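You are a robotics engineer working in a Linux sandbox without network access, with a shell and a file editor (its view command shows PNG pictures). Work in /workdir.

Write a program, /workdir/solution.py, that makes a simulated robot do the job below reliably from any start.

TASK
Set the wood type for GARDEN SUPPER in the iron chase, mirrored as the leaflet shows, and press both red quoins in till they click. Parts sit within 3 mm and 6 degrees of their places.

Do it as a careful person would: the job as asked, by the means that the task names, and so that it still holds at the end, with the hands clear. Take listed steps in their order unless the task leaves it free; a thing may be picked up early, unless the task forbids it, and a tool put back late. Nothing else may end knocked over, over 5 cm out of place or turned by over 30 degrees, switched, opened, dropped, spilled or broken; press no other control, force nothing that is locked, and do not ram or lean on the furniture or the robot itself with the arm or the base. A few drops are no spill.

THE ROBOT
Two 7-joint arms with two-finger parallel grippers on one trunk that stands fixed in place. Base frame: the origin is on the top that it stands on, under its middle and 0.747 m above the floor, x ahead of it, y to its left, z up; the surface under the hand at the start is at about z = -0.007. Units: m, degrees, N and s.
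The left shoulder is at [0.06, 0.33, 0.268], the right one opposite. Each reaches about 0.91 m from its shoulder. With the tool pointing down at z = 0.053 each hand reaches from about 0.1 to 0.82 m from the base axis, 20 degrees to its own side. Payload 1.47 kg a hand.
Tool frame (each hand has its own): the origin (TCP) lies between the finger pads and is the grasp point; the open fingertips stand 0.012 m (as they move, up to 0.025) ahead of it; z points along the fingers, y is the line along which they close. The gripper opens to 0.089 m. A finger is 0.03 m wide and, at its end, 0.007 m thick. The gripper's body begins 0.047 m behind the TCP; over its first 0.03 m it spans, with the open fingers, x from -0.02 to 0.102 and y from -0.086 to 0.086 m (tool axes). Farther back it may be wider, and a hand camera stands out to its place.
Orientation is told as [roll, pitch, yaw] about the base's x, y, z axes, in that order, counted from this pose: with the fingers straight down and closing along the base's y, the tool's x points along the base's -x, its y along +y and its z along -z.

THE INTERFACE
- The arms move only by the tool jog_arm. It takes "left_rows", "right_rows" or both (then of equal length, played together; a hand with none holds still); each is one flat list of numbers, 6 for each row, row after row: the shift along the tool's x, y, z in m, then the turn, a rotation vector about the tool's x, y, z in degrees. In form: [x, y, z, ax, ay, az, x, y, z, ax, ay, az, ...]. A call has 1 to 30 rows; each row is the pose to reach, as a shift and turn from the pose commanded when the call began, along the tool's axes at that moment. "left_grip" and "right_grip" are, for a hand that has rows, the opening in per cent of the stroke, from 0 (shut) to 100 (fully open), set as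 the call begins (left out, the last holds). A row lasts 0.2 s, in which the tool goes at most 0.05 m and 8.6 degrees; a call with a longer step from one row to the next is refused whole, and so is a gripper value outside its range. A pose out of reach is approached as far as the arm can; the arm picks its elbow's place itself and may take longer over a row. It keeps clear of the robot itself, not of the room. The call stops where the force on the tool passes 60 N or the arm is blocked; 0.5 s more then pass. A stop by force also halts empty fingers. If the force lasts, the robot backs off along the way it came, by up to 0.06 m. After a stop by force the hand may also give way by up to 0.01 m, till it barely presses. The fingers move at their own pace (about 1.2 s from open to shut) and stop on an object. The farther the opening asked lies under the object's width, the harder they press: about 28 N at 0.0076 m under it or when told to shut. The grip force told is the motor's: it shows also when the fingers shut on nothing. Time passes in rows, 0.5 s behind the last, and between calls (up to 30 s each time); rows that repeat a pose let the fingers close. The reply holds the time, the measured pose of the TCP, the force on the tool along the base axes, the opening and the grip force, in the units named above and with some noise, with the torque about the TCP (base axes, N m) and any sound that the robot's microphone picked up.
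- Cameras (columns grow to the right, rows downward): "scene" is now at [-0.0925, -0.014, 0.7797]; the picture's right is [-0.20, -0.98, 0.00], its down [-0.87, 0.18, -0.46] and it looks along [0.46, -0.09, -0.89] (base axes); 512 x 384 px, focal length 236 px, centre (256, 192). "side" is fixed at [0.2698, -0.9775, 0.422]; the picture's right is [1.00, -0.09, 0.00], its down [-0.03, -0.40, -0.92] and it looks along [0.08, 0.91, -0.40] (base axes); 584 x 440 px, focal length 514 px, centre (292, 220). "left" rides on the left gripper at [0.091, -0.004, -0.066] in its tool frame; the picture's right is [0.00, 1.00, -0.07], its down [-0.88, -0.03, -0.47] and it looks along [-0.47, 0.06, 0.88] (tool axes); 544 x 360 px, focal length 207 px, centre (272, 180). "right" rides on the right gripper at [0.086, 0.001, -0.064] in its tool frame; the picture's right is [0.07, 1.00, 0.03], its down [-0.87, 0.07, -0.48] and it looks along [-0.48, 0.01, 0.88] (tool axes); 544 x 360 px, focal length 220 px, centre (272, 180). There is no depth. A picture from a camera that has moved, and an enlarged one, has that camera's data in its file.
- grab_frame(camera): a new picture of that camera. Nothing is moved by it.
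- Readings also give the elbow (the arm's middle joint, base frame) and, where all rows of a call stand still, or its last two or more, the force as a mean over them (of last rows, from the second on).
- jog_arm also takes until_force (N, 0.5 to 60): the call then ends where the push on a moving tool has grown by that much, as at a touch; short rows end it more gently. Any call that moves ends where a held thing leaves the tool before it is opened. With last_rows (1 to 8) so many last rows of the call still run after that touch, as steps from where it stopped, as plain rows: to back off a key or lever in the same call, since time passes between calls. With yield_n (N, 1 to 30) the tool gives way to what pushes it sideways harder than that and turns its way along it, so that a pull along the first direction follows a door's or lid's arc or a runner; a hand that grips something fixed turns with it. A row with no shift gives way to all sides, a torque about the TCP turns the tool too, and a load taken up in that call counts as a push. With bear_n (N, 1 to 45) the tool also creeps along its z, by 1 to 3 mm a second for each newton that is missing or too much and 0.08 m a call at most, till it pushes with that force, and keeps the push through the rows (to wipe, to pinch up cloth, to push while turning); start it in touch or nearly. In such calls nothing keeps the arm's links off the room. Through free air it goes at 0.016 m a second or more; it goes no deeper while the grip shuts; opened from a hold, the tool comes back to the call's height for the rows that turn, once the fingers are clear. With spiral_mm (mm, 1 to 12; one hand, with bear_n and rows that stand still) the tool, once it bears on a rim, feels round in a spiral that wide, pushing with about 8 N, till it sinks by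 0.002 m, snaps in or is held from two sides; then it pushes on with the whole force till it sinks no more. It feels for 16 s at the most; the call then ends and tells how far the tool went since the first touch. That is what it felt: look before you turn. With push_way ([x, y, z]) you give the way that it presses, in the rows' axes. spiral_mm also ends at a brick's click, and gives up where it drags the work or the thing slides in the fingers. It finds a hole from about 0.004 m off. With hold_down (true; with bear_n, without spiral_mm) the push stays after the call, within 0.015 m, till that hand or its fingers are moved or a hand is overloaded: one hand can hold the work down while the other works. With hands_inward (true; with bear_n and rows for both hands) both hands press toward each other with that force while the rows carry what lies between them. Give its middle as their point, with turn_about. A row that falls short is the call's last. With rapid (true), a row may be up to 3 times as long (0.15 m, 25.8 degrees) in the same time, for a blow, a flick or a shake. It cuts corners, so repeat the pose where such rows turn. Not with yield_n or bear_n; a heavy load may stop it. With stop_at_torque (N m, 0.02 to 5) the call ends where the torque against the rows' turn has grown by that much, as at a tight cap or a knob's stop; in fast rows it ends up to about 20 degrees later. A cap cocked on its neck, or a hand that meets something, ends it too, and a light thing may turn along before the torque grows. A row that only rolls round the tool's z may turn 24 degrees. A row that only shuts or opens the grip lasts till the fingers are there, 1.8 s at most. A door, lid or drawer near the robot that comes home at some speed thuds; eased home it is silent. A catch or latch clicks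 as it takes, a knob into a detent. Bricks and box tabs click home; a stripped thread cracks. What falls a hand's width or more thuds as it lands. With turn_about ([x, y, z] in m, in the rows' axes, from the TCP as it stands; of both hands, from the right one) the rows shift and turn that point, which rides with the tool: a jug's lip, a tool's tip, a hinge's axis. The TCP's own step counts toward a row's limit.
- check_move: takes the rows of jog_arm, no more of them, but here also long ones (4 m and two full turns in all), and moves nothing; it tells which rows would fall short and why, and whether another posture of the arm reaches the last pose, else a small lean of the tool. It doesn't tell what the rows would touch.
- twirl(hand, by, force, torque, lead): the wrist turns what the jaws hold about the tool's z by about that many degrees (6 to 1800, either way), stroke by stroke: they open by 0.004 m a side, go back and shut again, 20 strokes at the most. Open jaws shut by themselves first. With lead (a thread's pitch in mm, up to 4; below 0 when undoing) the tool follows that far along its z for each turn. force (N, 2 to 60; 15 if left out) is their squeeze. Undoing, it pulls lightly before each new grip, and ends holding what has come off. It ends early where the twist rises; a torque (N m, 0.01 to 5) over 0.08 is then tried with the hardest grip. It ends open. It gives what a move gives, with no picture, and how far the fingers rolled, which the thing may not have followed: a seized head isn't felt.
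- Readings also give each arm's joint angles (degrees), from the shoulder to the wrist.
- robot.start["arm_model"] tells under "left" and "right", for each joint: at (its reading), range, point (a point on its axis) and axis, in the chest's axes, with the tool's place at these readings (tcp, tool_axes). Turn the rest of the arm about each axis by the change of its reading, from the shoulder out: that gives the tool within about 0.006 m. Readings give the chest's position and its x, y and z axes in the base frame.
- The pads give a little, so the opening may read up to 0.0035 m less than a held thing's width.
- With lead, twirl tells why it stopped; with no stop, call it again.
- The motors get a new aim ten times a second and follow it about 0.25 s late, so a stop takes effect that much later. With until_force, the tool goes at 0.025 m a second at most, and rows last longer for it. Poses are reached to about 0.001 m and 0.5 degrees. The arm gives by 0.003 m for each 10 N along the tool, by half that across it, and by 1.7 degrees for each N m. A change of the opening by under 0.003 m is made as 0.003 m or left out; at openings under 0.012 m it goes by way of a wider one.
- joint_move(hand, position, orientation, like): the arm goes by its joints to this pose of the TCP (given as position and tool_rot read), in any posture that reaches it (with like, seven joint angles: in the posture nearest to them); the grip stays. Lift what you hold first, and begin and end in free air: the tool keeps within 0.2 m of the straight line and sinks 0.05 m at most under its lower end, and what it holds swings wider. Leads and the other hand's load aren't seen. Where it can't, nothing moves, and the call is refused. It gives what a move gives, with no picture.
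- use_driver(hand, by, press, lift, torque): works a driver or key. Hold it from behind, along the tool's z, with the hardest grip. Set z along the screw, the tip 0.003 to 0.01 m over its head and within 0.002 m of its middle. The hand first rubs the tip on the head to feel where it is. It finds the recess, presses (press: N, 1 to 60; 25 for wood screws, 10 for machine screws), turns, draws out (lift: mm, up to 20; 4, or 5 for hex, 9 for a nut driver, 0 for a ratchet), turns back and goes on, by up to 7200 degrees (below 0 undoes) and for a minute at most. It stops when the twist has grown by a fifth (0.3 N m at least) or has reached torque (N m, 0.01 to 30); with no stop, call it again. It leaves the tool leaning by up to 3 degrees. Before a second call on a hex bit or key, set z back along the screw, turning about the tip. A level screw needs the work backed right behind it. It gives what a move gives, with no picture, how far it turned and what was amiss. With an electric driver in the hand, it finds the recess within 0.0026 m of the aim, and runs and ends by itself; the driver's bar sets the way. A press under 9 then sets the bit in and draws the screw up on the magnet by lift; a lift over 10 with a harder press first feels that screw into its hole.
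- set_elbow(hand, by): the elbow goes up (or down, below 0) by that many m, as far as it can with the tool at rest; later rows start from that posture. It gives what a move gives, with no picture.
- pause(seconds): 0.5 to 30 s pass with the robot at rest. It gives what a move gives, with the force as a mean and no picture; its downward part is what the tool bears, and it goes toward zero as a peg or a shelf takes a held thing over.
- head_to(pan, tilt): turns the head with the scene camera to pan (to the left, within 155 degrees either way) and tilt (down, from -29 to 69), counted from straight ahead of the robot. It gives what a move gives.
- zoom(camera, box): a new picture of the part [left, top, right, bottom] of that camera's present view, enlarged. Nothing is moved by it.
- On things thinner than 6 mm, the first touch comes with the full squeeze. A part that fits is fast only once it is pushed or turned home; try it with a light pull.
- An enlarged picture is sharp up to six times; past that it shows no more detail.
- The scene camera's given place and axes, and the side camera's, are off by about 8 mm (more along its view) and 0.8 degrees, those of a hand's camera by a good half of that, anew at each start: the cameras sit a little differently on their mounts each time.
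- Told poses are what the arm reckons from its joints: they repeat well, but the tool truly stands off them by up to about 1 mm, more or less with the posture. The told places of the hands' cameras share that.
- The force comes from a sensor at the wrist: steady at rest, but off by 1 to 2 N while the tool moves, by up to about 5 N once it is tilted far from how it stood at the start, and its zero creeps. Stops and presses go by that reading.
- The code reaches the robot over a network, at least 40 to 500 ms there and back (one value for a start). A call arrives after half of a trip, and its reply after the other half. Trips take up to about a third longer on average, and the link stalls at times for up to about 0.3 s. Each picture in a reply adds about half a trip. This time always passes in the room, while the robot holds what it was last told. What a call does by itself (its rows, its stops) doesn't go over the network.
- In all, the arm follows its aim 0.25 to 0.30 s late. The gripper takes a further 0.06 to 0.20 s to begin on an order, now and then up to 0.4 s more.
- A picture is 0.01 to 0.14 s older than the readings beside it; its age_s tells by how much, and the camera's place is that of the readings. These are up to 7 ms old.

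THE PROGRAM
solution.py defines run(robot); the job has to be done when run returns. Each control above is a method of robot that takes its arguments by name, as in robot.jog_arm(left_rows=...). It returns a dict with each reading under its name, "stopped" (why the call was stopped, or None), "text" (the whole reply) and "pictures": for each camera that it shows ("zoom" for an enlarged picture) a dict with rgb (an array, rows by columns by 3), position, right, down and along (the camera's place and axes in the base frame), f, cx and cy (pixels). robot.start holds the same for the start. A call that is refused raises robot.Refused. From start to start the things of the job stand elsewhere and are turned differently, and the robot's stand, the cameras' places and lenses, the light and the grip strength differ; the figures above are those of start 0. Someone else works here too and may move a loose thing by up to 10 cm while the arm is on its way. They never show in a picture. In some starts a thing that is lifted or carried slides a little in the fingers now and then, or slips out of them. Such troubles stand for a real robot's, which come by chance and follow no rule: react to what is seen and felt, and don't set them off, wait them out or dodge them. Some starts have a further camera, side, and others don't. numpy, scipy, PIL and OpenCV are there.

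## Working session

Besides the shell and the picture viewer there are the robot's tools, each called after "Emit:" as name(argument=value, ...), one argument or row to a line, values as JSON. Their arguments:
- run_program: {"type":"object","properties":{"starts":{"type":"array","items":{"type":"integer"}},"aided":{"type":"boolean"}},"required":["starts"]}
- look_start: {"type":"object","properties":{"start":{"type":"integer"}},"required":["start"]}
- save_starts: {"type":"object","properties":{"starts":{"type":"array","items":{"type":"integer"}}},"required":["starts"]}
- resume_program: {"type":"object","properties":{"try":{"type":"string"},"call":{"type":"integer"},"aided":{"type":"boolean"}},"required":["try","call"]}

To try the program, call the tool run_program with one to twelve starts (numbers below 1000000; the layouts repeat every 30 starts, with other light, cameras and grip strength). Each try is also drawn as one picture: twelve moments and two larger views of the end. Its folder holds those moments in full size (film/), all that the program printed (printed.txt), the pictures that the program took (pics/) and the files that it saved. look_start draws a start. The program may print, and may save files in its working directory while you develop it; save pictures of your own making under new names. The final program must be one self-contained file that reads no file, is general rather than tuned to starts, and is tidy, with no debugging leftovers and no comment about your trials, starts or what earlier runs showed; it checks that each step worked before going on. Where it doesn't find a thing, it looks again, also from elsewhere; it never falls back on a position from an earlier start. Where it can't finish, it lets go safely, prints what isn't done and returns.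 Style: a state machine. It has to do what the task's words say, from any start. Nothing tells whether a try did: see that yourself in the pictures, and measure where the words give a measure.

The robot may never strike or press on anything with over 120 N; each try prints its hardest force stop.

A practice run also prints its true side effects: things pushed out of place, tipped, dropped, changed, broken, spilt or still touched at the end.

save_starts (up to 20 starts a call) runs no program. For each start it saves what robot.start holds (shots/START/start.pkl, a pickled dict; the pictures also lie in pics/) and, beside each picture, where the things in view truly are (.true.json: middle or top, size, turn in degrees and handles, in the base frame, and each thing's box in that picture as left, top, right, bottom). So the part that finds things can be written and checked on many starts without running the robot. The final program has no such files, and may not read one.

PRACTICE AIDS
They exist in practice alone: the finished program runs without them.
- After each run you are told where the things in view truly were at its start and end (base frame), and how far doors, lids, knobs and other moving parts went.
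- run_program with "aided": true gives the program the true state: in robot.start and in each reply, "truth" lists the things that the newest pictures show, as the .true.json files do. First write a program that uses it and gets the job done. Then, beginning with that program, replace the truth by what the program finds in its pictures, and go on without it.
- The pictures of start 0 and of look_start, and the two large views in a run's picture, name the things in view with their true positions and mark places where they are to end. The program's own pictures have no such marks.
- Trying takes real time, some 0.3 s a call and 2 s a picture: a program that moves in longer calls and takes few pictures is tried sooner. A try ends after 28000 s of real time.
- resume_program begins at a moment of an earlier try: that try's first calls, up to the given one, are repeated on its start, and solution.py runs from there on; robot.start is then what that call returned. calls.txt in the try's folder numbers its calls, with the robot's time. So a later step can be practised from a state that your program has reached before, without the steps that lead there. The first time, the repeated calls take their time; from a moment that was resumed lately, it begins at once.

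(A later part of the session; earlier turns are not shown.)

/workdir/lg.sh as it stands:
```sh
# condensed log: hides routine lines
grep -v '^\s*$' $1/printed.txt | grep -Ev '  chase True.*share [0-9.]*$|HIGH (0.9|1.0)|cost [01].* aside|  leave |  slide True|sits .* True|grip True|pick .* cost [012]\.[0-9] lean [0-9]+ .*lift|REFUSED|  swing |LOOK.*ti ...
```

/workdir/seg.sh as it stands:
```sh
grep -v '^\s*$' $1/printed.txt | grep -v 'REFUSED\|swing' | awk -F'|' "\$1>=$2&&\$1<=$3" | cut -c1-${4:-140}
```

Emit:
run_program(
  starts=[149,140,145,153,144,134,135,125,126,127,128,129],
  aided=false,
)

```text
start 149: the program ran to its end; ended at 1378 s after 814 calls; force stops 0; side effects: none; picture: runs/037_start149/film.png
truly, at the start (base frame, m): iron chase middle [0.328, -0.159, 0.002], turned -73.0 degrees; letter g block middle [0.489, 0.042, 0.011], turned -121.0 degrees; letter a block middle [0.217, -0.484, 0.007], turned 21.0 degrees; letter r block middle [0.161, 0.139, 0.011], turned 10.0 degrees; letter d block middle [0.359, 0.096, 0.011], turned -113.0 degrees; letter e block middle [0.417, -0.596, 0.004], turned -22.0 degrees; letter n block middle [0.336, 0.132, 0.011], turned 139.0 degrees; spacing strip middle [0.393, -0.394, 0.005], turned 66.0 degrees; leaf block middle [0.245, -0.416, 0.011], turned -100.0 degrees; daisy block middle [0.186, -0.272, 0.004], turned -14.0 degrees; leaf block middle [0.156, -0.016, 0.009], turned 7.0 degrees; spacing strip middle [0.45, -0.049, 0.003], turned -128.0 degrees; letter s block middle [0.158, 0.189, 0.011], turned -126.0 degrees; letter u block middle [0.486, -0.244, 0.004], turned 30.0 degrees; letter p block middle [0.448, -0.48, 0.011], turned -92.0 degrees; letter p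 block middle [0.218, 0.073, 0.011], turned 104.0 degrees
truly, at the end (base frame, m): iron chase middle [0.328, -0.159, 0.002], turned -72.0 degrees; letter g block middle [0.394, -0.194, 0.013], turned -72.0 degrees; letter a block middle [0.387, -0.172, 0.013], turned -72.0 degrees; letter r block middle [0.38, -0.151, 0.013], turned -72.0 degrees; letter d block middle [0.374, -0.13, 0.013], turned -72.0 degrees; letter e block middle [0.298, -0.131, 0.013], turned -72.0 degrees; letter n block middle [0.361, -0.091, 0.013], turned -72.0 degrees; spacing strip middle [0.358, -0.149, 0.007], turned -72.0 degrees; leaf block middle [0.355, -0.192, 0.013], turned -73.0 degrees; daisy block middle [0.343, -0.153, 0.013], turned 108.0 degrees; leaf block middle [0.331, -0.116, 0.013], turned -72.0 degrees; spacing strip middle [0.328, -0.158, 0.007], turned 107.0 degrees; letter s block middle [0.325, -0.218, 0.013], turned -72.0 degrees; letter u block middle [0.318, -0.195, 0.013], turned -72.0 degrees; letter p block middle [0.304, -0.151, 0.013], turned -72.0 degrees; letter p block middle [0.311, -0.173, 0.013], turned -72.0 degrees

start 140: the program ran to its end; ended at 1498 s after 798 calls; force stops 0; side effects: none; picture: runs/037_start140/film.png
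truly, at the start (base frame, m): iron chase middle [0.322, -0.125, 0.006], turned -75.0 degrees; letter g block middle [0.41, 0.219, 0.014], turned -155.0 degrees; letter a block middle [0.464, -0.477, 0.014], turned 155.0 degrees; letter r block middle [0.149, -0.224, 0.008], turned 94.0 degrees; letter d block middle [0.194, 0.214, 0.014], turned 39.0 degrees; letter e block middle [0.099, -0.448, 0.008], turned -18.0 degrees; letter n block middle [0.358, -0.266, 0.008], turned 108.0 degrees; spacing strip middle [0.379, -0.381, 0.008], turned -127.0 degrees; leaf block middle [0.462, -0.076, 0.008], turned 73.0 degrees; daisy block middle [0.367, 0.099, 0.014], turned -161.0 degrees; leaf block middle [0.189, 0.147, 0.014], turned -88.0 degrees; spacing strip middle [0.535, -0.418, 0.008], turned -103.0 degrees; letter s block middle [0.347, -0.517, 0.014], turned -22.0 degrees; letter u block middle [0.362, 0.176, 0.014], turned -146.0 degrees; letter p block middle [0.462, -0.379, 0.014], turned -129.0 degrees; letter p block middle [0.319, 0.215, 0.014], turned -69.0 degrees
truly, at the end (base frame, m): iron chase middle [0.322, -0.125, 0.006], turned -75.0 degrees; letter g block middle [0.393, -0.167, 0.017], turned -75.0 degrees; letter a block middle [0.386, -0.142, 0.017], turned -75.0 degrees; letter r block middle [0.285, -0.071, 0.017], turned -75.0 degrees; letter d block middle [0.374, -0.095, 0.017], turned -75.0 degrees; letter e block middle [0.29, -0.093, 0.017], turned -75.0 degrees; letter n block middle [0.362, -0.052, 0.017], turned -75.0 degrees; spacing strip middle [0.356, -0.115, 0.011], turned 105.0 degrees; leaf block middle [0.35, -0.162, 0.017], turned 105.0 degrees; daisy block middle [0.339, -0.119, 0.017], turned -75.0 degrees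; leaf block middle [0.328, -0.077, 0.017], turned 105.0 degrees; spacing strip middle [0.322, -0.125, 0.011], turned 105.0 degrees; letter s block middle [0.316, -0.189, 0.017], turned -75.0 degrees; letter u block middle [0.309, -0.165, 0.017], turned -75.0 degrees; letter p block middle [0.303, -0.139, 0.017], turned -75.0 degrees; letter p block middle [0.296, -0.115, 0.017], turned -75.0 degrees

start 145: the program ran to its end; ended at 1496 s after 793 calls; force stops 0; side effects: none; picture: runs/037_start145/film.png
truly, at the start (base frame, m): iron chase middle [0.295, -0.136, 0.003], turned -97.0 degrees; letter g block middle [0.477, -0.043, 0.012], turned -38.0 degrees; letter a block middle [0.445, -0.251, 0.005], turned -168.0 degrees; letter r block middle [0.238, 0.056, 0.012], turned 180.0 degrees; letter d block middle [0.518, -0.003, 0.012], turned 27.0 degrees; letter e block middle [0.502, -0.242, 0.005], turned -125.0 degrees; letter n block middle [0.085, -0.161, 0.005], turned 172.0 degrees; spacing strip middle [0.351, -0.417, 0.006], turned 82.0 degrees; leaf block middle [0.175, -0.543, 0.012], turned 125.0 degrees; daisy block middle [0.409, 0.071, 0.012], turned 113.0 degrees; leaf block middle [0.42, 0.151, 0.012], turned 98.0 degrees; spacing strip middle [0.342, -0.274, 0.0], turned 173.0 degrees; letter s block middle [0.417, -0.469, 0.012], turned 50.0 degrees; letter u block middle [0.287, -0.388, 0.012], turned -15.0 degrees; letter p block middle [0.537, 0.15, 0.012], turned 175.0 degrees; letter p block middle [0.244, 0.155, 0.012], turned -142.0 degrees
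truly, at the end (base frame, m): iron chase middle [0.295, -0.136, 0.003], turned -97.0 degrees; letter g block middle [0.343, -0.198, 0.014], turned -97.0 degrees; letter a block middle [0.346, -0.174, 0.014], turned -97.0 degrees; letter r block middle [0.349, -0.151, 0.014], turned -97.0 degrees; letter d block middle [0.352, -0.128, 0.014], turned -97.0 degrees; letter e block middle [0.279, -0.096, 0.014], turned -97.0 degrees; letter n block middle [0.357, -0.085, 0.014], turned -97.0 degrees; spacing strip middle [0.329, -0.139, 0.009], turned -97.0 degrees; leaf block middle [0.307, -0.179, 0.014], turned 83.0 degrees; daisy block middle [0.312, -0.137, 0.014], turned 83.0 degrees; leaf block middle [0.317, -0.095, 0.014], turned 83.0 degrees; spacing strip middle [0.296, -0.135, 0.009], turned -97.0 degrees; letter s block middle [0.267, -0.19, 0.014], turned -97.0 degrees; letter u block middle [0.27, -0.166, 0.014], turned -97.0 degrees; letter p block middle [0.273, -0.142, 0.014], turned -97.0 degrees; letter p block middle [0.276, -0.118, 0.014], turned -97.0 degrees

start 153: the program ran to its end; ended at 1375 s after 739 calls; force stops 0; side effects: none; picture: runs/037_start153/film.png
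truly, at the start (base frame, m): iron chase middle [0.297, 0.003, 0.007], turned -87.0 degrees; letter g block middle [0.361, 0.391, 0.015], turned -176.0 degrees; letter a block middle [0.233, 0.279, 0.015], turned 119.0 degrees; letter r block middle [0.428, 0.292, 0.015], turned 53.0 degrees; letter d block middle [0.365, 0.319, 0.015], turned 175.0 degrees; letter e block middle [0.179, -0.075, 0.009], turned -99.0 degrees; letter n block middle [0.168, 0.055, 0.009], turned -164.0 degrees; spacing strip middle [0.355, -0.234, 0.01], turned -126.0 degrees; leaf block middle [0.484, -0.196, 0.015], turned 103.0 degrees; daisy block middle [0.469, 0.023, 0.009], turned 97.0 degrees; leaf block middle [0.326, 0.122, 0.009], turned 165.0 degrees; spacing strip middle [0.237, -0.152, 0.01], turned -43.0 degrees; letter s block middle [0.362, 0.256, 0.015], turned -132.0 degrees; letter u block middle [0.115, 0.053, 0.009], turned -161.0 degrees; letter p block middle [0.216, -0.219, 0.015], turned 91.0 degrees; letter p block middle [0.433, 0.106, 0.009], turned 76.0 degrees
truly, at the end (base frame, m): iron chase middle [0.303, 0.003, 0.007], turned -86.0 degrees; letter g block middle [0.36, -0.048, 0.017], turned -86.0 degrees; letter a block middle [0.358, -0.024, 0.017], turned -86.0 degrees; letter r block middle [0.357, -0.002, 0.017], turned -86.0 degrees; letter d block middle [0.355, 0.021, 0.017], turned -86.0 degrees; letter e block middle [0.279, 0.038, 0.017], turned -86.0 degrees; letter n block middle [0.352, 0.062, 0.017], turned -86.0 degrees; spacing strip middle [0.303, 0.004, 0.012], turned 94.0 degrees; leaf block middle [0.321, -0.035, 0.017], turned 94.0 degrees; daisy block middle [0.319, 0.005, 0.017], turned -86.0 degrees; leaf block middle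 [0.316, 0.045, 0.017], turned -86.0 degrees; spacing strip middle [0.261, 0.001, 0.012], turned 94.0 degrees; letter s block middle [0.285, -0.055, 0.017], turned -86.0 degrees; letter u block middle [0.284, -0.03, 0.017], turned -86.0 degrees; letter p block middle [0.282, -0.006, 0.017], turned -86.0 degrees; letter p block middle [0.281, 0.017, 0.017], turned -86.0 degrees

start 144: the program ran to its end; ended at 1768 s after 921 calls; force stops 0; side effects: none; picture: runs/037_start144/film.png
truly, at the start (base frame, m): iron chase middle [0.261, 0.006, 0.001], turned -90.0 degrees; letter g block middle [0.209, 0.402, 0.009], turned 90.0 degrees; letter a block middle [0.354, 0.263, 0.009], turned -73.0 degrees; letter r block middle [0.474, 0.222, 0.009], turned -44.0 degrees; letter d block middle [0.19, -0.33, 0.009], turned 68.0 degrees; letter e block middle [0.337, -0.359, 0.009], turned -78.0 degrees; letter n block middle [0.246, 0.14, 0.004], turned -22.0 degrees; spacing strip middle [0.32, -0.242, 0.003], turned 82.0 degrees; leaf block middle [0.329, 0.162, 0.009], turned 101.0 degrees; daisy block middle [0.419, -0.015, 0.004], turned 74.0 degrees; leaf block middle [0.449, 0.07, 0.004], turned 71.0 degrees; spacing strip middle [0.409, -0.301, 0.003], turned -79.0 degrees; letter s block middle [0.368, 0.346, 0.009], turned 118.0 degrees; letter u block middle [0.102, -0.022, 0.004], turned -162.0 degrees; letter p block middle [0.496, 0.295, 0.009], turned 174.0 degrees; letter p block middle [0.034, 0.172, 0.004], turned -121.0 degrees
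truly, at the end (base frame, m): iron chase middle [0.261, 0.006, 0.001], turned -90.0 degrees; letter g block middle [0.319, -0.052, 0.013], turned -90.0 degrees; letter a block middle [0.319, -0.027, 0.013], turned -90.0 degrees; letter r block middle [0.238, 0.068, 0.013], turned -90.0 degrees; letter d block middle [0.319, 0.022, 0.013], turned -90.0 degrees; letter e block middle [0.319, 0.044, 0.013], turned -90.0 degrees; letter n block middle [0.319, 0.067, 0.013], turned -90.0 degrees; spacing strip middle [0.216, 0.007, 0.007], turned 90.0 degrees; leaf block middle [0.279, 0.051, 0.013], turned 90.0 degrees; daisy block middle [0.279, 0.007, 0.013], turned -90.0 degrees; leaf block middle [0.279, -0.037, 0.013], turned 90.0 degrees; spacing strip middle [0.261, 0.007, 0.007], turned 90.0 degrees; letter s block middle [0.239, -0.054, 0.013], turned -90.0 degrees; letter u block middle [0.239, -0.029, 0.013], turned -90.0 degrees; letter p block middle [0.239, 0.023, 0.013], turned -90.0 degrees; letter p block middle [0.239, -0.003, 0.013], turned -90.0 degrees

start 134: the program ran to its end; ended at 1399 s after 715 calls; force stops 0; side effects: none; picture: runs/037_start134/film.png
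truly, at the start (base frame, m): iron chase middle [0.326, -0.019, 0.006], turned -81.0 degrees; letter g block middle [0.136, 0.067, 0.008], turned -34.0 degrees; letter a block middle [0.438, 0.319, 0.014], turned 27.0 degrees; letter r block middle [0.353, 0.333, 0.014], turned 53.0 degrees; letter d block middle [0.403, 0.361, 0.014], turned -32.0 degrees; letter e block middle [0.344, 0.286, 0.014], turned -8.0 degrees; letter n block middle [0.482, 0.334, 0.014], turned -99.0 degrees; spacing strip middle [0.378, -0.222, 0.009], turned 97.0 degrees; leaf block middle [0.182, 0.232, 0.014], turned -72.0 degrees; daisy block middle [0.3, -0.364, 0.014], turned -152.0 degrees; leaf block middle [0.465, 0.117, 0.008], turned 101.0 degrees; spacing strip middle [0.187, -0.06, 0.003], turned -85.0 degrees; letter s block middle [0.502, -0.268, 0.014], turned -161.0 degrees; letter u block middle [0.415, -0.18, 0.014], turned -8.0 degrees; letter p block middle [0.237, 0.326, 0.014], turned 59.0 degrees; letter p block middle [0.087, 0.005, 0.008], turned -37.0 degrees
truly, at the end (base frame, m): iron chase middle [0.327, -0.019, 0.006], turned -81.0 degrees; letter g block middle [0.387, -0.064, 0.016], turned -81.0 degrees; letter a block middle [0.384, -0.041, 0.016], turned -81.0 degrees; letter r block middle [0.38, -0.019, 0.016], turned -81.0 degrees; letter d block middle [0.377, 0.003, 0.016], turned -81.0 degrees; letter e block middle [0.301, 0.013, 0.016], turned -81.0 degrees; letter n block middle [0.371, 0.043, 0.016], turned -81.0 degrees; spacing strip middle [0.286, -0.025, 0.011], turned -81.0 degrees; leaf block middle [0.337, 0.024, 0.016], turned -81.0 degrees; daisy block middle [0.343, -0.016, 0.016], turned 99.0 degrees; leaf block middle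 [0.349, -0.056, 0.016], turned -81.0 degrees; spacing strip middle [0.327, -0.019, 0.011], turned 99.0 degrees; letter s block middle [0.315, -0.077, 0.016], turned -81.0 degrees; letter u block middle [0.312, -0.054, 0.016], turned -81.0 degrees; letter p block middle [0.305, -0.007, 0.016], turned -81.0 degrees; letter p block middle [0.308, -0.03, 0.016], turned -81.0 degrees

start 135: the program ran to its end; ended at 1262 s after 736 calls; force stops 0; side effects: none; picture: runs/037_start135/film.png
truly, at the start (base frame, m): iron chase middle [0.283, -0.052, 0.001], turned -100.0 degrees; letter g block middle [0.154, 0.362, 0.003], turned 63.0 degrees; letter a block middle [0.253, -0.293, 0.01], turned 21.0 degrees; letter r block middle [0.223, 0.284, 0.01], turned -95.0 degrees; letter d block middle [0.186, 0.214, 0.01], turned -8.0 degrees; letter e block middle [0.459, -0.364, 0.01], turned 47.0 degrees; letter n block middle [0.28, 0.083, 0.007], turned -16.0 degrees; spacing strip middle [0.346, -0.304, 0.005], turned 100.0 degrees; leaf block middle [0.416, -0.013, 0.003], turned -74.0 degrees; daisy block middle [0.083, -0.195, 0.003], turned 125.0 degrees; leaf block middle [0.472, 0.174, 0.01], turned 104.0 degrees; spacing strip middle [0.47, -0.273, 0.005], turned 68.0 degrees; letter s block middle [0.367, 0.258, 0.01], turned -43.0 degrees; letter u block middle [0.323, -0.475, 0.01], turned 136.0 degrees; letter p block middle [0.207, 0.24, 0.01], turned -43.0 degrees; letter p block middle [0.231, 0.329, 0.01], turned -119.0 degrees
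truly, at the end (base frame, m): iron chase middle [0.283, -0.052, 0.001], turned -100.0 degrees; letter g block middle [0.325, -0.114, 0.012], turned -100.0 degrees; letter a block middle [0.329, -0.091, 0.012], turned -100.0 degrees; letter r block middle [0.333, -0.069, 0.012], turned -100.0 degrees; letter d block middle [0.337, -0.048, 0.012], turned -100.0 degrees; letter e block middle [0.269, -0.014, 0.012], turned -100.0 degrees; letter n block middle [0.344, -0.007, 0.012], turned -100.0 degrees; spacing strip middle [0.243, -0.045, 0.007], turned -100.0 degrees; leaf block middle [0.306, -0.015, 0.012], turned 80.0 degrees; daisy block middle [0.299, -0.054, 0.012], turned 80.0 degrees; leaf block middle [0.292, -0.093, 0.012], turned -100.0 degrees; spacing strip middle [0.283, -0.052, 0.007], turned -100.0 degrees; letter s block middle [0.253, -0.103, 0.012], turned -100.0 degrees; letter u block middle [0.257, -0.08, 0.012], turned -100.0 degrees; letter p block middle [0.262, -0.057, 0.012], turned -100.0 degrees; letter p block middle [0.266, -0.034, 0.012], turned -100.0 degrees

start 125: the program ran to its end; ended at 1234 s after 706 calls; force stops 0; side effects: none; picture: runs/037_start125/film.png
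truly, at the start (base frame, m): iron chase middle [0.317, 0.017, 0.003], turned -100.0 degrees; letter g block middle [0.46, 0.106, 0.005], turned -163.0 degrees; letter a block middle [0.116, 0.053, 0.005], turned -66.0 degrees; letter r block middle [0.42, 0.33, 0.011], turned 92.0 degrees; letter d block middle [0.18, 0.09, 0.005], turned 4.0 degrees; letter e block middle [0.454, -0.136, 0.011], turned 4.0 degrees; letter n block middle [0.488, 0.393, 0.011], turned 137.0 degrees; spacing strip middle [0.37, -0.216, 0.006], turned 98.0 degrees; leaf block middle [0.505, 0.026, 0.005], turned 81.0 degrees; daisy block middle [0.069, -0.229, 0.005], turned 89.0 degrees; leaf block middle [0.311, 0.159, 0.01], turned -117.0 degrees; spacing strip middle [0.47, -0.069, -0.001], turned 151.0 degrees; letter s block middle [0.362, -0.37, 0.011], turned 108.0 degrees; letter u block middle [0.218, 0.315, 0.011], turned 66.0 degrees; letter p block middle [0.3, 0.251, 0.011], turned 153.0 degrees; letter p block middle [0.359, 0.41, 0.011], turned -29.0 degrees
truly, at the end (base frame, m): iron chase middle [0.317, 0.017, 0.003], turned -100.0 degrees; letter g block middle [0.361, -0.047, 0.014], turned -100.0 degrees; letter a block middle [0.365, -0.023, 0.014], turned -100.0 degrees; letter r block middle [0.306, 0.078, 0.014], turned -100.0 degrees; letter d block middle [0.373, 0.022, 0.014], turned -100.0 degrees; letter e block middle [0.302, 0.057, 0.014], turned -100.0 degrees; letter n block middle [0.38, 0.064, 0.014], turned -100.0 degrees; spacing strip middle [0.274, 0.025, 0.008], turned -100.0 degrees; leaf block middle [0.326, -0.026, 0.014], turned -100.0 degrees; daisy block middle [0.333, 0.015, 0.014], turned 80.0 degrees; leaf block middle [0.34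, 0.056, 0.014], turned 80.0 degrees; spacing strip middle [0.317, 0.017, 0.008], turned -100.0 degrees; letter s block middle [0.286, -0.036, 0.014], turned -100.0 degrees; letter u block middle [0.29, -0.012, 0.014], turned -100.0 degrees; letter p block middle [0.298, 0.036, 0.014], turned -100.0 degrees; letter p block middle [0.294, 0.012, 0.014], turned -100.0 degrees

start 126: the program ran to its end; ended at 1233 s after 708 calls; force stops 0; side effects: none; picture: runs/037_start126/film.png
truly, at the start (base frame, m): iron chase middle [0.34, 0.071, 0.005], turned -92.0 degrees; letter g block middle [0.17, 0.127, 0.007], turned -153.0 degrees; letter a block middle [0.392, 0.301, 0.013], turned -82.0 degrees; letter r block middle [0.27, -0.232, 0.013], turned -108.0 degrees; letter d block middle [0.264, 0.226, 0.013], turned -69.0 degrees; letter e block middle [0.32, 0.421, 0.013], turned 119.0 degrees; letter n block middle [0.427, 0.246, 0.013], turned 56.0 degrees; spacing strip middle [0.354, -0.186, 0.008], turned 77.0 degrees; leaf block middle [0.259, 0.305, 0.013], turned -180.0 degrees; daisy block middle [0.134, 0.0, 0.007], turned 126.0 degrees; leaf block middle [0.491, 0.101, 0.007], turned 47.0 degrees; spacing strip middle [0.389, -0.058, 0.002], turned 178.0 degrees; letter s block middle [0.166, -0.306, 0.013], turned -126.0 degrees; letter u block middle [0.356, 0.443, 0.013], turned -143.0 degrees; letter p block middle [0.183, -0.075, 0.011], turned 50.0 degrees; letter p block middle [0.117, 0.099, 0.007], turned -74.0 degrees
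truly, at the end (base frame, m): iron chase middle [0.34, 0.071, 0.005], turned -93.0 degrees; letter g block middle [0.39, 0.015, 0.016], turned -93.0 degrees; letter a block middle [0.391, 0.038, 0.016], turned -93.0 degrees; letter r block middle [0.392, 0.06, 0.016], turned -93.0 degrees; letter d block middle [0.393, 0.082, 0.016], turned -93.0 degrees; letter e block middle [0.321, 0.107, 0.016], turned -92.0 degrees; letter n block middle [0.395, 0.123, 0.016], turned -93.0 degrees; spacing strip middle [0.372, 0.069, 0.01], turned -92.0 degrees; leaf block middle [0.358, 0.111, 0.016], turned -93.0 degrees; daisy block middle [0.356, 0.071, 0.016], turned -92.0 degrees; leaf block middle [0.355, 0.032, 0.016], turned 88.0 degrees; spacing strip middle [0.299, 0.073, 0.01], turned -92.0 degrees; letter s block middle [0.317, 0.017, 0.016], turned -93.0 degrees; letter u block middle [0.318, 0.04, 0.016], turned -93.0 degrees; letter p block middle [0.319, 0.064, 0.016], turned -93.0 degrees; letter p block middle [0.32, 0.086, 0.016], turned -92.0 degrees

start 127: the program ran to its end; ended at 1220 s after 718 calls; force stops 0; side effects: none; picture: runs/037_start127/film.png
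truly, at the start (base frame, m): iron chase middle [0.342, -0.039, 0.001], turned -77.0 degrees; letter g block middle [0.414, -0.258, 0.01], turned -105.0 degrees; letter a block middle [0.441, 0.225, 0.01], turned -103.0 degrees; letter r block middle [0.459, 0.016, 0.003], turned -19.0 degrees; letter d block middle [0.055, 0.173, 0.003], turned 54.0 degrees; letter e block middle [0.392, 0.245, 0.01], turned 95.0 degrees; letter n block middle [0.117, 0.04, 0.003], turned -132.0 degrees; spacing strip middle [0.364, -0.317, 0.004], turned 172.0 degrees; leaf block middle [0.119, -0.023, 0.003], turned -89.0 degrees; daisy block middle [0.461, -0.303, 0.01], turned 129.0 degrees; leaf block middle [0.494, -0.062, 0.003], turned -47.0 degrees; spacing strip middle [0.338, -0.494, 0.001], turned -136.0 degrees; letter s block middle [0.39, 0.16, 0.01], turned 117.0 degrees; letter u block middle [0.402, -0.193, 0.003], turned 92.0 degrees; letter p block middle [0.154, -0.121, 0.003], turned 169.0 degrees; letter p block middle [0.32, 0.118, 0.01], turned -116.0 degrees
truly, at the end (base frame, m): iron chase middle [0.343, -0.039, 0.001], turned -77.0 degrees; letter g block middle [0.41, -0.083, 0.013], turned -77.0 degrees; letter a block middle [0.405, -0.059, 0.013], turned -77.0 degrees; letter r block middle [0.308, 0.014, 0.013], turned -77.0 degrees; letter d block middle [0.394, -0.012, 0.013], turned -77.0 degrees; letter e block middle [0.389, 0.009, 0.013], turned -77.0 degrees; letter n block middle [0.384, 0.031, 0.013], turned -77.0 degrees; spacing strip middle [0.299, -0.048, 0.007], turned -77.0 degrees; leaf block middle [0.35, 0.007, 0.013], turned 103.0 degrees; daisy block middle [0.359, -0.035, 0.013], turned 103.0 degrees; leaf block middle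 [0.369, -0.077, 0.013], turned -77.0 degrees; spacing strip middle [0.342, -0.039, 0.007], turned 103.0 degrees; letter s block middle [0.334, -0.102, 0.013], turned -77.0 degrees; letter u block middle [0.329, -0.077, 0.013], turned -77.0 degrees; letter p block middle [0.317, -0.029, 0.013], turned -77.0 degrees; letter p block middle [0.323, -0.053, 0.013], turned -77.0 degrees

start 128: the program ran to its end; ended at 1328 s after 724 calls; force stops 0; side effects: none; picture: runs/037_start128/film.png
truly, at the start (base frame, m): iron chase middle [0.34, -0.009, 0.0], turned -97.0 degrees; letter g block middle [0.209, 0.048, 0.003], turned 176.0 degrees; letter a block middle [0.539, -0.291, 0.008], turned -116.0 degrees; letter r block middle [0.121, 0.032, 0.003], turned 56.0 degrees; letter d block middle [0.388, 0.118, 0.003], turned -47.0 degrees; letter e block middle [0.251, -0.416, 0.008], turned -5.0 degrees; letter n block middle [0.467, 0.351, 0.008], turned -64.0 degrees; spacing strip middle [0.395, -0.251, 0.002], turned 91.0 degrees; leaf block middle [0.447, 0.122, 0.007], turned 116.0 degrees; daisy block middle [0.405, 0.292, 0.008], turned 78.0 degrees; leaf block middle [0.335, -0.29, 0.008], turned 156.0 degrees; spacing strip middle [0.458, -0.291, 0.002], turned -71.0 degrees; letter s block middle [0.436, 0.235, 0.008], turned 19.0 degrees; letter u block middle [0.324, 0.387, 0.008], turned 27.0 degrees; letter p block middle [0.209, -0.296, 0.006], turned -94.0 degrees; letter p block middle [0.528, 0.089, 0.003], turned 49.0 degrees
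truly, at the end (base frame, m): iron chase middle [0.34, -0.009, 0.0], turned -97.0 degrees; letter g block middle [0.392, -0.076, 0.012], turned -97.0 degrees; letter a block middle [0.395, -0.05, 0.012], turned -97.0 degrees; letter r block middle [0.324, 0.057, 0.012], turned -97.0 degrees; letter d block middle [0.401, 0.0, 0.012], turned -97.0 degrees; letter e block middle [0.322, 0.034, 0.012], turned -97.0 degrees; letter n block middle [0.406, 0.046, 0.012], turned -97.0 degrees; spacing strip middle [0.376, -0.013, 0.006], turned -97.0 degrees; leaf block middle [0.353, -0.055, 0.012], turned 83.0 degrees; daisy block middle [0.358, -0.01, 0.012], turned 83.0 degrees; leaf block middle [0.363, 0.035, 0.012], turned -97.0 degrees; spacing strip middle [0.34, -0.008, 0.006], turned 83.0 degrees; letter s block middle [0.31, -0.068, 0.012], turned -97.0 degrees; letter u block middle [0.313, -0.042, 0.012], turned -97.0 degrees; letter p block middle [0.319, 0.011, 0.012], turned -97.0 degrees; letter p block middle [0.316, -0.016, 0.012], turned -97.0 degrees

start 129: the program ran to its end; ended at 1418 s after 796 calls; force stops 0; side effects: none; picture: runs/037_start129/film.png
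truly, at the start (base frame, m): iron chase middle [0.315, -0.071, 0.002], turned -95.0 degrees; letter g block middle [0.123, 0.058, 0.004], turned 8.0 degrees; letter a block middle [0.491, 0.121, 0.01], turned -106.0 degrees; letter r block middle [0.534, 0.281, 0.01], turned 120.0 degrees; letter d block middle [0.295, -0.251, 0.01], turned -61.0 degrees; letter e block middle [0.156, -0.496, 0.004], turned -153.0 degrees; letter n block middle [0.128, -0.125, 0.004], turned 45.0 degrees; spacing strip middle [0.337, -0.345, 0.004], turned -91.0 degrees; leaf block middle [0.25, 0.126, 0.01], turned 161.0 degrees; daisy block middle [0.179, -0.447, 0.01], turned -166.0 degrees; leaf block middle [0.34, 0.062, 0.007], turned 109.0 degrees; spacing strip middle [0.401, -0.438, 0.004], turned -158.0 degrees; letter s block middle [0.438, 0.149, 0.01], turned -179.0 degrees; letter u block middle [0.551, 0.175, 0.01], turned -108.0 degrees; letter p block middle [0.358, -0.2, 0.004], turned 136.0 degrees; letter p block middle [0.095, 0.145, 0.004], turned -9.0 degrees
truly, at the end (base frame, m): iron chase middle [0.315, -0.071, 0.002], turned -95.0 degrees; letter g block middle [0.367, -0.134, 0.013], turned -95.0 degrees; letter a block middle [0.369, -0.109, 0.013], turned -95.0 degrees; letter r block middle [0.372, -0.085, 0.013], turned -95.0 degrees; letter d block middle [0.374, -0.061, 0.013], turned -95.0 degrees; letter e block middle [0.296, -0.03, 0.013], turned -95.0 degrees; letter n block middle [0.378, -0.016, 0.013], turned -95.0 degrees; spacing strip middle [0.35, -0.074, 0.007], turned 85.0 degrees; leaf block middle [0.337, -0.028, 0.013], turned -95.0 degrees; daisy block middle [0.333, -0.071, 0.013], turned -95.0 degrees; leaf block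 middle [0.329, -0.115, 0.013], turned 85.0 degrees; spacing strip middle [0.315, -0.071, 0.007], turned 85.0 degrees; letter s block middle [0.287, -0.129, 0.013], turned -95.0 degrees; letter u block middle [0.29, -0.103, 0.013], turned -95.0 degrees; letter p block middle [0.294, -0.052, 0.013], turned -95.0 degrees; letter p block middle [0.292, -0.077, 0.013], turned -95.0 degrees
```

```bash
cd /workdir; for d in runs/037*; do echo $d snaps $(grep -c 'heard: snap' $d/printed.txt); sh lg.sh $d 105 | grep -v '^real' | grep -v 'LOOK.*tilt' | cut -c1-105 | sed 's/Done: the type.*/Done/'; done; grep -c blocked runs/037*/printed.txt | grep -v ':0'
```

```text
runs/037_start125 snaps 2
605|1068   STOP jog_arm stopped in row 3 (right hand): the held thing left the tool
623|1115   NOGO left [ 207.5 -360.6   86.8] [-14.8 -33.1  -0.5 104.5  -0.4 108.6 -15.1] [  67.2   62.6   
623|1115   pick left cost 2.5 lean 0 open 7.0 w 88.9/49.0 -> plan
Done
runs/037_start126 snaps 2
Done
runs/037_start127 snaps 2
326|580   STOP jog_arm stopped in row 2 (right hand): the held thing left the tool
326|580   NOGO right [365.1 -81.   74.5] [  28.8   19.4    3.   118.2   -1.5   42.5 -100.5] [ 39.2   1.5 
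Done
runs/037_start128 snaps 2
173|313   pick right cost 0.8 lean 0 open 7.0 w 88.8/31.7 -> inspect
177|316 LOOK G 1.6 -> None
187|340   tumbled [209.   48.2] None
422|777   pick right cost 2.2 lean 32 open 7.0 w 25.6/25.8 -> aside 1
677|1252   STOP jog_arm stopped in row 3 (left hand): the held thing left the tool
Done
runs/037_start129 snaps 2
278|501   NOGO right [ 452.7 -350.6   58.9] [   1.8  -23.1   -1.9  149.9   -0.7   53.2 -163.5] [ -47.4   
688|1244   STOP jog_arm stopped in row 2 (right hand): the held thing left the tool
695|1259   TAKEBACK quoin 7.2
Done
runs/037_start134 snaps 2
85|177   pick left cost 0.9 lean 0 open 7.0 w 88.9/28.1 -> inspect
89|185 LOOK E 1.2 -> None
101|222   NOGO right [ 58.  -80.1  82.8] [ -1.  -23.2   1.1 149.9   0.6  53.2 112.8] [ 90.4 -30.1   0.  1
101|222   pick right cost 1.5 lean 0 open 7.0 w 88.9/28.1 -> plan
419|870   NOGO right [240.9 332.2  89.9] [-14.6 -33.2  -0.5 104.6  -0.4 108.5 -15.2] [74.7 52.9  0.  60.8
419|870   pick right cost 2.5 lean 0 open 7.0 w 88.5/28.1 -> plan
419|870   NOGO right [240.9 332.2  89.9] [-14.6 -33.2  -0.5 104.6  -0.4 108.5 -15.2] [  74.7   52.9    0.
419|870   pick right cost 2.3 lean 0 open 7.0 w 88.5/28.1 -> plan
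578|1179   grip False score 0.79 1 [ 1.4  0.5 -4.3] [-0.6  3.1  0.1] tip 0.1 at 1 3
Done
runs/037_start135 snaps 2
198|375   pick left cost 2.2 lean 30 open 7.0 w 27.9/27.9 -> aside 1
Done
runs/037_start140 snaps 2
64|125 LOOK N 1.1 -> None
102|202   pick right cost 2.4 lean 0 open 7.0 w 20.5/20.5 -> aside 1
322|605 LOOK leaf 3.3 -> None
341|667   tumbled [463.4 -76.7] None
Done
runs/037_start144 snaps 2
248|468   STOP joint_move stopped (right hand): the held thing left the tool
248|468   NOGO right [292.3   3.1  68.3] [ 41.9  -5.6  -0.3 151.1  -0.8  34.4  22.7] [ 55.1   4.4   0.  1
463|857   STOP jog_arm stopped in row 4 (left hand): the held thing left the tool
693|1322   pick left cost 2.4 lean 12 open 4.5 w 88.8/14.4 -> inspect
699|1332 LOOK strip 6.1 -> None
703|1347   MAKE_ROOM
733|1413 LOOK strip 6.1 -> None
738|1424 LOOK strip 6.1 -> None
742|1433 LOOK strip 6.1 -> None
Done
runs/037_start145 snaps 2
34|50   NOGO right [ 203.8 -156.4  149.1] [ 38.7 -25.    0.1 161.9   0.3  42.9 -44.6] None
59|116 LOOK N 1.1 -> None
78|163   tumbled [  84.8 -159.8] None
534|1093   pick left cost 2.0 lean 15 open 7.0 w 29.3/29.5 -> aside 1
659|1292 LOOK strip 6.1 -> None
Done
runs/037_start149 snaps 2
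162|307   pick right cost 2.3 lean 22 open 7.0 w 88.8/27.9 -> plan
166|314   pick right cost 2.3 lean 22 open 7.0 w 88.8/27.9 -> plan
620|1068 LOOK strip 6.1 -> None
657|1139   push False [-22.7   9.7][-0.4  0.2]* [-22.4   9.7][-0.3  0.6]* [-27.2  10. ][-0.3  0.5] 2.0
676|1164   push False [-15.6  10.2][0.1 0.6]* [-13.9  10. ][-0.2  0.3]* [-18.8  10.1][-0.7  0.3] 1.6
Done
runs/037_start153 snaps 2
155|290   pick right cost 2.2 lean 0 open 7.0 w 88.9/28.5 -> inspect
162|304 LOOK A 1.5 -> None
376|719   NOGO left [ 225.8 -371.8   91.3] [-14.8 -33.1  -0.4 104.5  -0.3 108.7 -15.4] [76.7 71.6  0.  26
376|719   pick left cost 2.7 lean 0 open 7.0 w 88.9/28.5 -> plan
376|719   NOGO left [ 225.8 -371.8   91.3] [-14.8 -33.1  -0.4 104.5  -0.3 108.7 -15.4] [  76.7   71.9    
376|719   pick left cost 2.9 lean 0 open 7.0 w 88.9/28.5 -> plan
716|1349   chase True [302.2   3.5   5.8] -86.21 share 0.75 HIGH 0.84
733|1366   chase True [302.4   3.7   5.9] -86.18 share 0.80 HIGH 0.86
Done
```

```bash
cd /workdir; grep -E '  chase |  push ' runs/037_start153/printed.txt | awk '{ if ($2=="push") print substr($0,1,120); else { x=substr($4,2); if ((x-l)^2>1) print substr($0,1,60); l=x } }' | head -30; echo; sh seg.sh runs/037_start149 636 700 125; echo; sh seg.sh runs/037_start129 676 712 125
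```

```text
68|129   chase True [296.5   3.4   6.7] -86.47 share 0.92
249|470   push True [-8.2  7. ][-1.   0.8] [-4.2  6.7][-2.5  1.1]* [-9.1  6.7][-0.6  1.2] 1.6
359|675   push True [-8.7  6.6][-0.4  1.1] [-6.3  6.4][-1.7  0.8]* [-10.8   6.8][-0.4  1.2] 1.3
543|1022   push True [-16.8   8.4][-0.2  0.3] [-13.3   8.7][-1.6  0.7]* [-18.2   8.4][0.1 0.1] 2.9
552|1036   push True [-16.8   8.3][0.1 0.2] [-13.4   8.4][-1.9  0.9]* [-18.1   8.1][0.  0.3] 2.9
561|1051   push True [-16.6   7.6][-0.2  0.2] [-13.4   8.1][-1.6  0.8]* [-18.8   7.9][-0.3  0.2] 2.9
603|1136   push True [-8.1  9.2][0.3 0.5] [-6.3  9.7][-0.6  1.5]* [-11.3   8.9][0.2 0.7] 2.3
679|1291   chase True [299.5   0.9   5.7] -86.06 share 1.00
704|1339   chase True [302.3   3.5   6.2] -86.14 share 1.00

636|1108   chase True [ 327.8 -159.8    1.3] -72.58 share 0.83
638|1114   slide True [ -0.5 -14.9   9. ] [ 0.3 -0.3  0.1]
640|1117   leave [  0.6 -15.2   5. ] [ 0.4 -0.3  0.4]
644|1122   sits strip True 0.84 [ -0.2 -15.7   0. ] [0.  0.  0.8]
657|1139   push False [-22.7   9.7][-0.4  0.2]* [-22.4   9.7][-0.3  0.6]* [-27.2  10. ][-0.3  0.5] 2.0
664|1146   chase True [ 327.7 -160.     1.1] -72.59 share 0.98
676|1164   push False [-15.6  10.2][0.1 0.6]* [-13.9  10. ][-0.2  0.3]* [-18.8  10.1][-0.7  0.3] 1.6
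683|1171   chase True [ 327.7 -159.8    1.1] -72.58 share 0.97
695|1189   push True [-8.8 10. ][-0.5  0.7] [-5.6 11. ][-0.5  3. ]* [-11.4  10.3][ 0.1 -0.1] 1.6

677|1217   sits quoin True 0.99 [-0.9  0.5  0. ] [ 0.   0.  -0.1]
677|1217   PRESS_QUOIN
688|1244   STOP jog_arm stopped in row 2 (right hand): the held thing left the tool; the commanded pose is now the measured o
695|1259   TAKEBACK quoin (row 7, place 2)
700|1272   pick right cost 1.2 lean 0 open 7.0 w 51.3/51.6 -> aside 1
701|1273   PUT_ASIDE
```

```bash
cd /workdir; sh seg.sh runs/037_start129 636 677 125;  sh seg.sh runs/037_start129 702 760 125 | head -14; sed -n '668,696p' runs/037_start129/calls.txt | awk '{printf "%s:%s ", $1,$2}'; echo; sh seg.sh runs/037_start153 610 704 125
```

```text
636|1149   leave [0.8 0.3 1.4] [-1.6 -1.5  3.1]
640|1154   sits quoin True 1.00 [ 0.1 -0.9  0. ] [0. 0. 0.]
640|1154   PRESS_QUOIN
645|1167   HEARD heard: snap
652|1180 LOOK quoin (row 7, place 2) -> quoin 1.00 [ 280 -455    9] yaw154 tilt0
658|1190   pick right cost 0.9 lean 0 open 7.0 w 51.3/51.6 -> lift
663|1198   grip True score 1.00 1 [-1.6  0.1  2.3] [ 0.1  1.  -0. ] tip 15.9 at -2 1
669|1205   chase True [315.3 -70.8   0.8] -95.19 share 0.75 HIGH 1.00
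673|1213   leave [-0.8  0.1  0. ] [ 0.6 -1.5  1.6]
677|1217   sits quoin True 0.99 [-0.9  0.5  0. ] [ 0.   0.  -0.1]
677|1217   PRESS_QUOIN
713|1291 LOOK quoin (row 7, place 2) -> quoin 0.95 [180  29   3] yaw90 tilt0
713|1291   CHECK_FORME
718|1301   chase True [314.9 -70.9   0.4] -95.36 share 0.97
718|1301   sits N True 0.78 [-0.2  0.   1. ] [-0.7  1.6 -0. ]
718|1301   sits E True 0.83 [0.1 0.2 0.8] [ 0.6 -1.4  0.6]
718|1301   sits D True 0.83 [-0.3  0.2  0.5] [-0.1 -1.6 -0. ]
718|1301   sits R True 0.87 [-0.6  0.2 -2.1] [-0.4 -1.6 -0.1]
718|1301   sits A True 0.90 [-1.4  0.1 -1.5] [-0.5  1.1  0.5]
718|1301   sits G True 0.83 [-1.6 -0.   1. ] [-0.9 -0.4 -0.4]
718|1301   sits leaf True 0.82 [-0.7  0.6  0.2] [-0.3  1.4  0.3]
718|1301   sits daisy True 0.85 [-1.   0.5  0.3] [-1.3  0.1 -0.3]
718|1301   sits leaf True 0.85 [-0.8  0.6  0.4] [-0.9 -0.7 -0.3]
718|1301   sits R True 0.85 [-0.5  1.2  0.5] [-0.9  1.2  0.2]
718|1301   sits E True 0.87 [-0.3  1.5 -0.1] [ 0.6 -1.3 -0. ]
668:1203.9 669:1205.0 670:1207.1 671:1209.0 672:1211.8 673:1212.7 674:1213.8 675:1215.9 676:1217.4 677:1217.5 678:1220.2 679:1222.9 680:1224.0 681:1227.7 682:1230.9 683:1232.7 684:1233.7 685:1234.7 686:1238.6 687:1242.6 688:1243.5 689:1244.7 690:1245.6 691:1246.7 692:1250.5 693:1254.9 694:1256.6 695:1258.7 696:1265.9 
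614|1157 LOOK quoin (row 7, place 1) -> quoin 0.70 [235 384  15] yaw91 tilt0
620|1173   pick left cost 1.1 lean 15 open 7.0 w 47.6/47.9 -> aside 1
621|1174   PUT_ASIDE
634|1202 LOOK quoin (row 7, place 1) -> quoin 0.91 [441 344  15] yaw120 tilt0
639|1213   pick left cost 0.8 lean 0 open 7.0 w 47.6/47.9 -> lift
643|1220   grip True score 1.00 1 [0.7 0.4 0.7] [ 0.1  3.2 -0.1] tip 13.0 at 1 3
644|1220   chase True [296.8   4.8   6.5] -86.40 share 0.98
648|1228   leave [0.6 0.5 2. ] [-1.5 -0.9  4.7]
652|1233   sits quoin True 1.00 [0.7 1.1 0. ] [ 0.   0.  -0.1]
652|1233   PRESS_QUOIN
662|1260   HEARD heard: snap
669|1272 LOOK quoin (row 7, place 2) -> quoin 0.93 [ 404 -126   14] yaw84 tilt0
674|1284   pick right cost 0.8 lean 0 open 7.0 w 47.6/47.9 -> lift
678|1291   grip True score 0.99 1 [1.4 0.1 1. ] [-0.  3. -0.] tip 13.1 at 1 3
679|1291   chase True [299.5   0.9   5.7] -86.06 share 1.00
683|1299   leave [-0.6  0.2  1.4] [ 2.  -1.   3.2]
687|1304   sits quoin True 0.95 [-0.4  1.2  0. ] [ 0.   0.  -0.2]
687|1304   PRESS_QUOIN
697|1330   HEARD heard: snap
699|1334   REVIEW
704|1339   chase True [302.3   3.5   6.2] -86.14 share 1.00
704|1339   sits N True 0.91 [-0.1  0.2  0. ] [-0.3  0.5  0.1]
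704|1339   sits E True 0.92 [-0.   0.1  0.2] [-0.6 -1.3  0.1]
704|1339   sits D True 0.92 [-0.8 -0.   0.1] [-0.9  0.9  0.1]
704|1339   sits R True 0.90 [-1.2  0.3 -0.1] [ 0.4  0.8 -0. ]
704|1339   sits A True 0.94 [-1.4 -0.1  0.1] [-0.8  1.1 -0.2]
704|1339   sits G True 0.92 [-1.2 -0.1  0.1] [-0.8 -0.5 -0.3]
```

```bash
cd /workdir; ls runs/037_start129/v06[6-9]* runs/037_start153/v06[5-9]* runs/037_start153/v070* | xargs -n1 basename | tr '\n' ' '; grep -c PRESS_QUOIN runs/03[4567]*/printed.txt | awk -F: '{s+=$2} END {print s, NR}'; grep TAKEBACK runs/03[14567]*/printed.txt | cut -c1-100
```

```text
v0663.png v0664.png v0667.png v0677.png v0652.png v0667.png v0669.png v0678.png v0679.png v0687.png v0701.png v0703.png v0704.png v0706.png v0708.png v0709.png 48 48
runs/037_start129/printed.txt:695|1259   TAKEBACK quoin (row 7, place 2)
```

```bash
cd /workdir; sh seg.sh runs/037_start129 719 762 125 | head -12; ls runs/037_start129/v07[2-4]* | xargs -n1 basename | tr '\n' ' '; python3 - <<'EOF'
import re,glob
out=[]
for f in sorted(glob.glob('/workdir/runs/03[14567]*/printed.txt')):
    L=open(f).read().splitlines(); s=[]; p=None; z=None
    for l in L:
        m=re.match(r'(\d+)\|',l)
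        if ' leave ' in l: z=l.split('[')[1].split(']')[0].split()[2]
        if 'PRESS_QUOIN' in l: p=int(m[1])
        if 'heard: snap' in l: s.append('set' if p is None else '%d(z%s)'%(int(m[1])-p,z)); p=None
        if 'TAKEBACK quoin' in l: s.append('FAIL'); p=None
    out.append(f.split('_start')[1].split('/')[0]+':'+','.join(s))
print('  '.join(out))
EOF
```

```text
722|1310 LOOK quoin (row 7, place 2) -> quoin 0.93 [180  30   3] yaw90 tilt0
727|1324   pick right cost 0.8 lean 0 open 7.0 w 51.3/51.6 -> lift
732|1332   grip True score 1.00 1 [ 0.1 -0.1  1. ] [0.4 1.9 0.3] tip 14.5 at 0 2
733|1332   chase True [315.  -70.8   0.4] -95.28 share 1.00
737|1340   leave [-0.2  0.3  1.1] [1.  0.2 0.5]
741|1345   sits quoin True 0.99 [-0.5  1.5  0. ] [0.  0.  0.7]
741|1345   PRESS_QUOIN
746|1361   HEARD heard: snap
748|1365   REVIEW
753|1374   chase True [314.7 -70.4   0.6] -95.30 share 0.98
753|1374   sits N True 0.90 [0.1 0.3 0.8] [-0.6  0.6  0.2]
753|1374   sits E True 0.90 [0.4 0.5 0.8] [-0.2 -3.   0.2]
v0720.png v0722.png v0732.png v0733.png v0741.png 14:set,5(z2.)  21:5(z2.2),10(z1.7)  37:set,set  43:set,set  49:set,set  55:set,set  58:set,set  59:11(z1.9),7(z2.1)  100:10(z2.5)  101:11(z0.9),10(z2.1)  102:set,set  90:10(z1.8),10(z3.3)  91:5(z2.5),set  92:5(z1.4),10(z1.8)  93:set,set  94:11(z2.6),11(z1.9)  95:set,set  96:5(z2.1),5(z1.6)  98:set,set  99:set,5(z1.2)  100:11(z1.8),5(z1.9)  103:6(z1.1),10(z0.6)  104:11(z0.7),set  105:set,set  106:set,set  107:set,set  108:set,set  109:set,5(z0.4)  110:set,5(z1.8)  111:5(z1.6),5(z0.8)  112:set,set  97:set,set  113:11(z1.5),10(z1.1)  114:10(z1.9),10(z1.)  115:17(z1.2),5(z1.5)  116:set,set  117:5(z1.6),10(z1.7)  118:set,set  119:10(z1.),15(z0.6)  120:set,5(z1.7)  121:set,set  122:5(z1.1),5(z1.4)  123:set,set  124:set,set  125:16(z0.3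),5(z0.8)  126:set,set  127:5(z0.1),10(z1.4)  128:10(z1.1),11(z0.6)  129:5(z1.4),FAIL,5(z1.1)  134:set,set  135:set,set  140:5(z0.1),6(z1.1)  144:set,set  145:set,set  149:set,set  153:10(z2.),10(z1.4)
```

```bash
cd /workdir && cat build.sh && sh build.sh && cp dev/sol.py solution.py && wc -l solution.py && sed -n 1,80p solution.py && grep -n "open(\|pickle\|np.load\|imwrite\|\.save(\|truth" solution.py | head
```

```text
cat src/[a-z]_*.py > dev/sol.py
2532 solution.py
import copy
import itertools
import re
from functools import lru_cache, partial

import cv2
import numpy as np
from scipy import ndimage
from scipy.optimize import least_squares
from scipy.spatial.transform import Rotation

MM = 1e-3


# ---------------------------------------------------------------- poses (4 x 4 matrices)

def shift(x=0.0, y=0.0, z=0.0):
    pose = np.eye(4)
    pose[:3, 3] = x, y, z
    return pose


def turn(x=0.0, y=0.0, z=0.0):
    """A turn by a rotation vector in degrees."""
    pose = np.eye(4)
    pose[:3, :3] = cv2.Rodrigues(np.radians([x, y, z]))[0]
    return pose


def inv(pose):
    return np.linalg.inv(pose)


def apply(pose, points):
    return np.asarray(points, float) @ pose[:3, :3].T + pose[:3, 3]


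def placed(pose, position):
    """The same orientation at another position."""
    pose = pose.copy()
    pose[:3, 3] = position
    return pose


def rotvec(pose):
    return Rotation.from_matrix(pose[:3, :3]).as_rotvec(degrees=True)


def yaw_of(pose):
    return np.degrees(np.arctan2(pose[1, 0], pose[0, 0]))


def wrap(angle):
    return (angle + 180) % 360 - 180


def norm(vector):
    return np.linalg.norm(vector, axis=-1)


def unit(vector):
    return vector / (norm(vector)[..., None] + 1e-12)


def levelled(pose):
    return placed(turn(z=yaw_of(pose)), pose[:3, 3])


def between(one, other, part):
    """The pose that part of the way from one to the other."""
    leg = inv(one) @ other
    return one @ shift(*leg[:3, 3] * part) @ turn(*rotvec(leg) * part)


def angle_between(one, other):
    return norm(rotvec(inv(one) @ other))


def grid(*axes):
    return np.array(list(itertools.product(*axes)), float)
1502:                way_out, start = self._into_the_open(arm, arm.aim, arm.joints, spheres, height)
1503:                way_in, end = self._into_the_open(arm, goal, joints, spheres, height)
1525:    def _into_the_open(self, arm, pose, joints, spheres, height):
```

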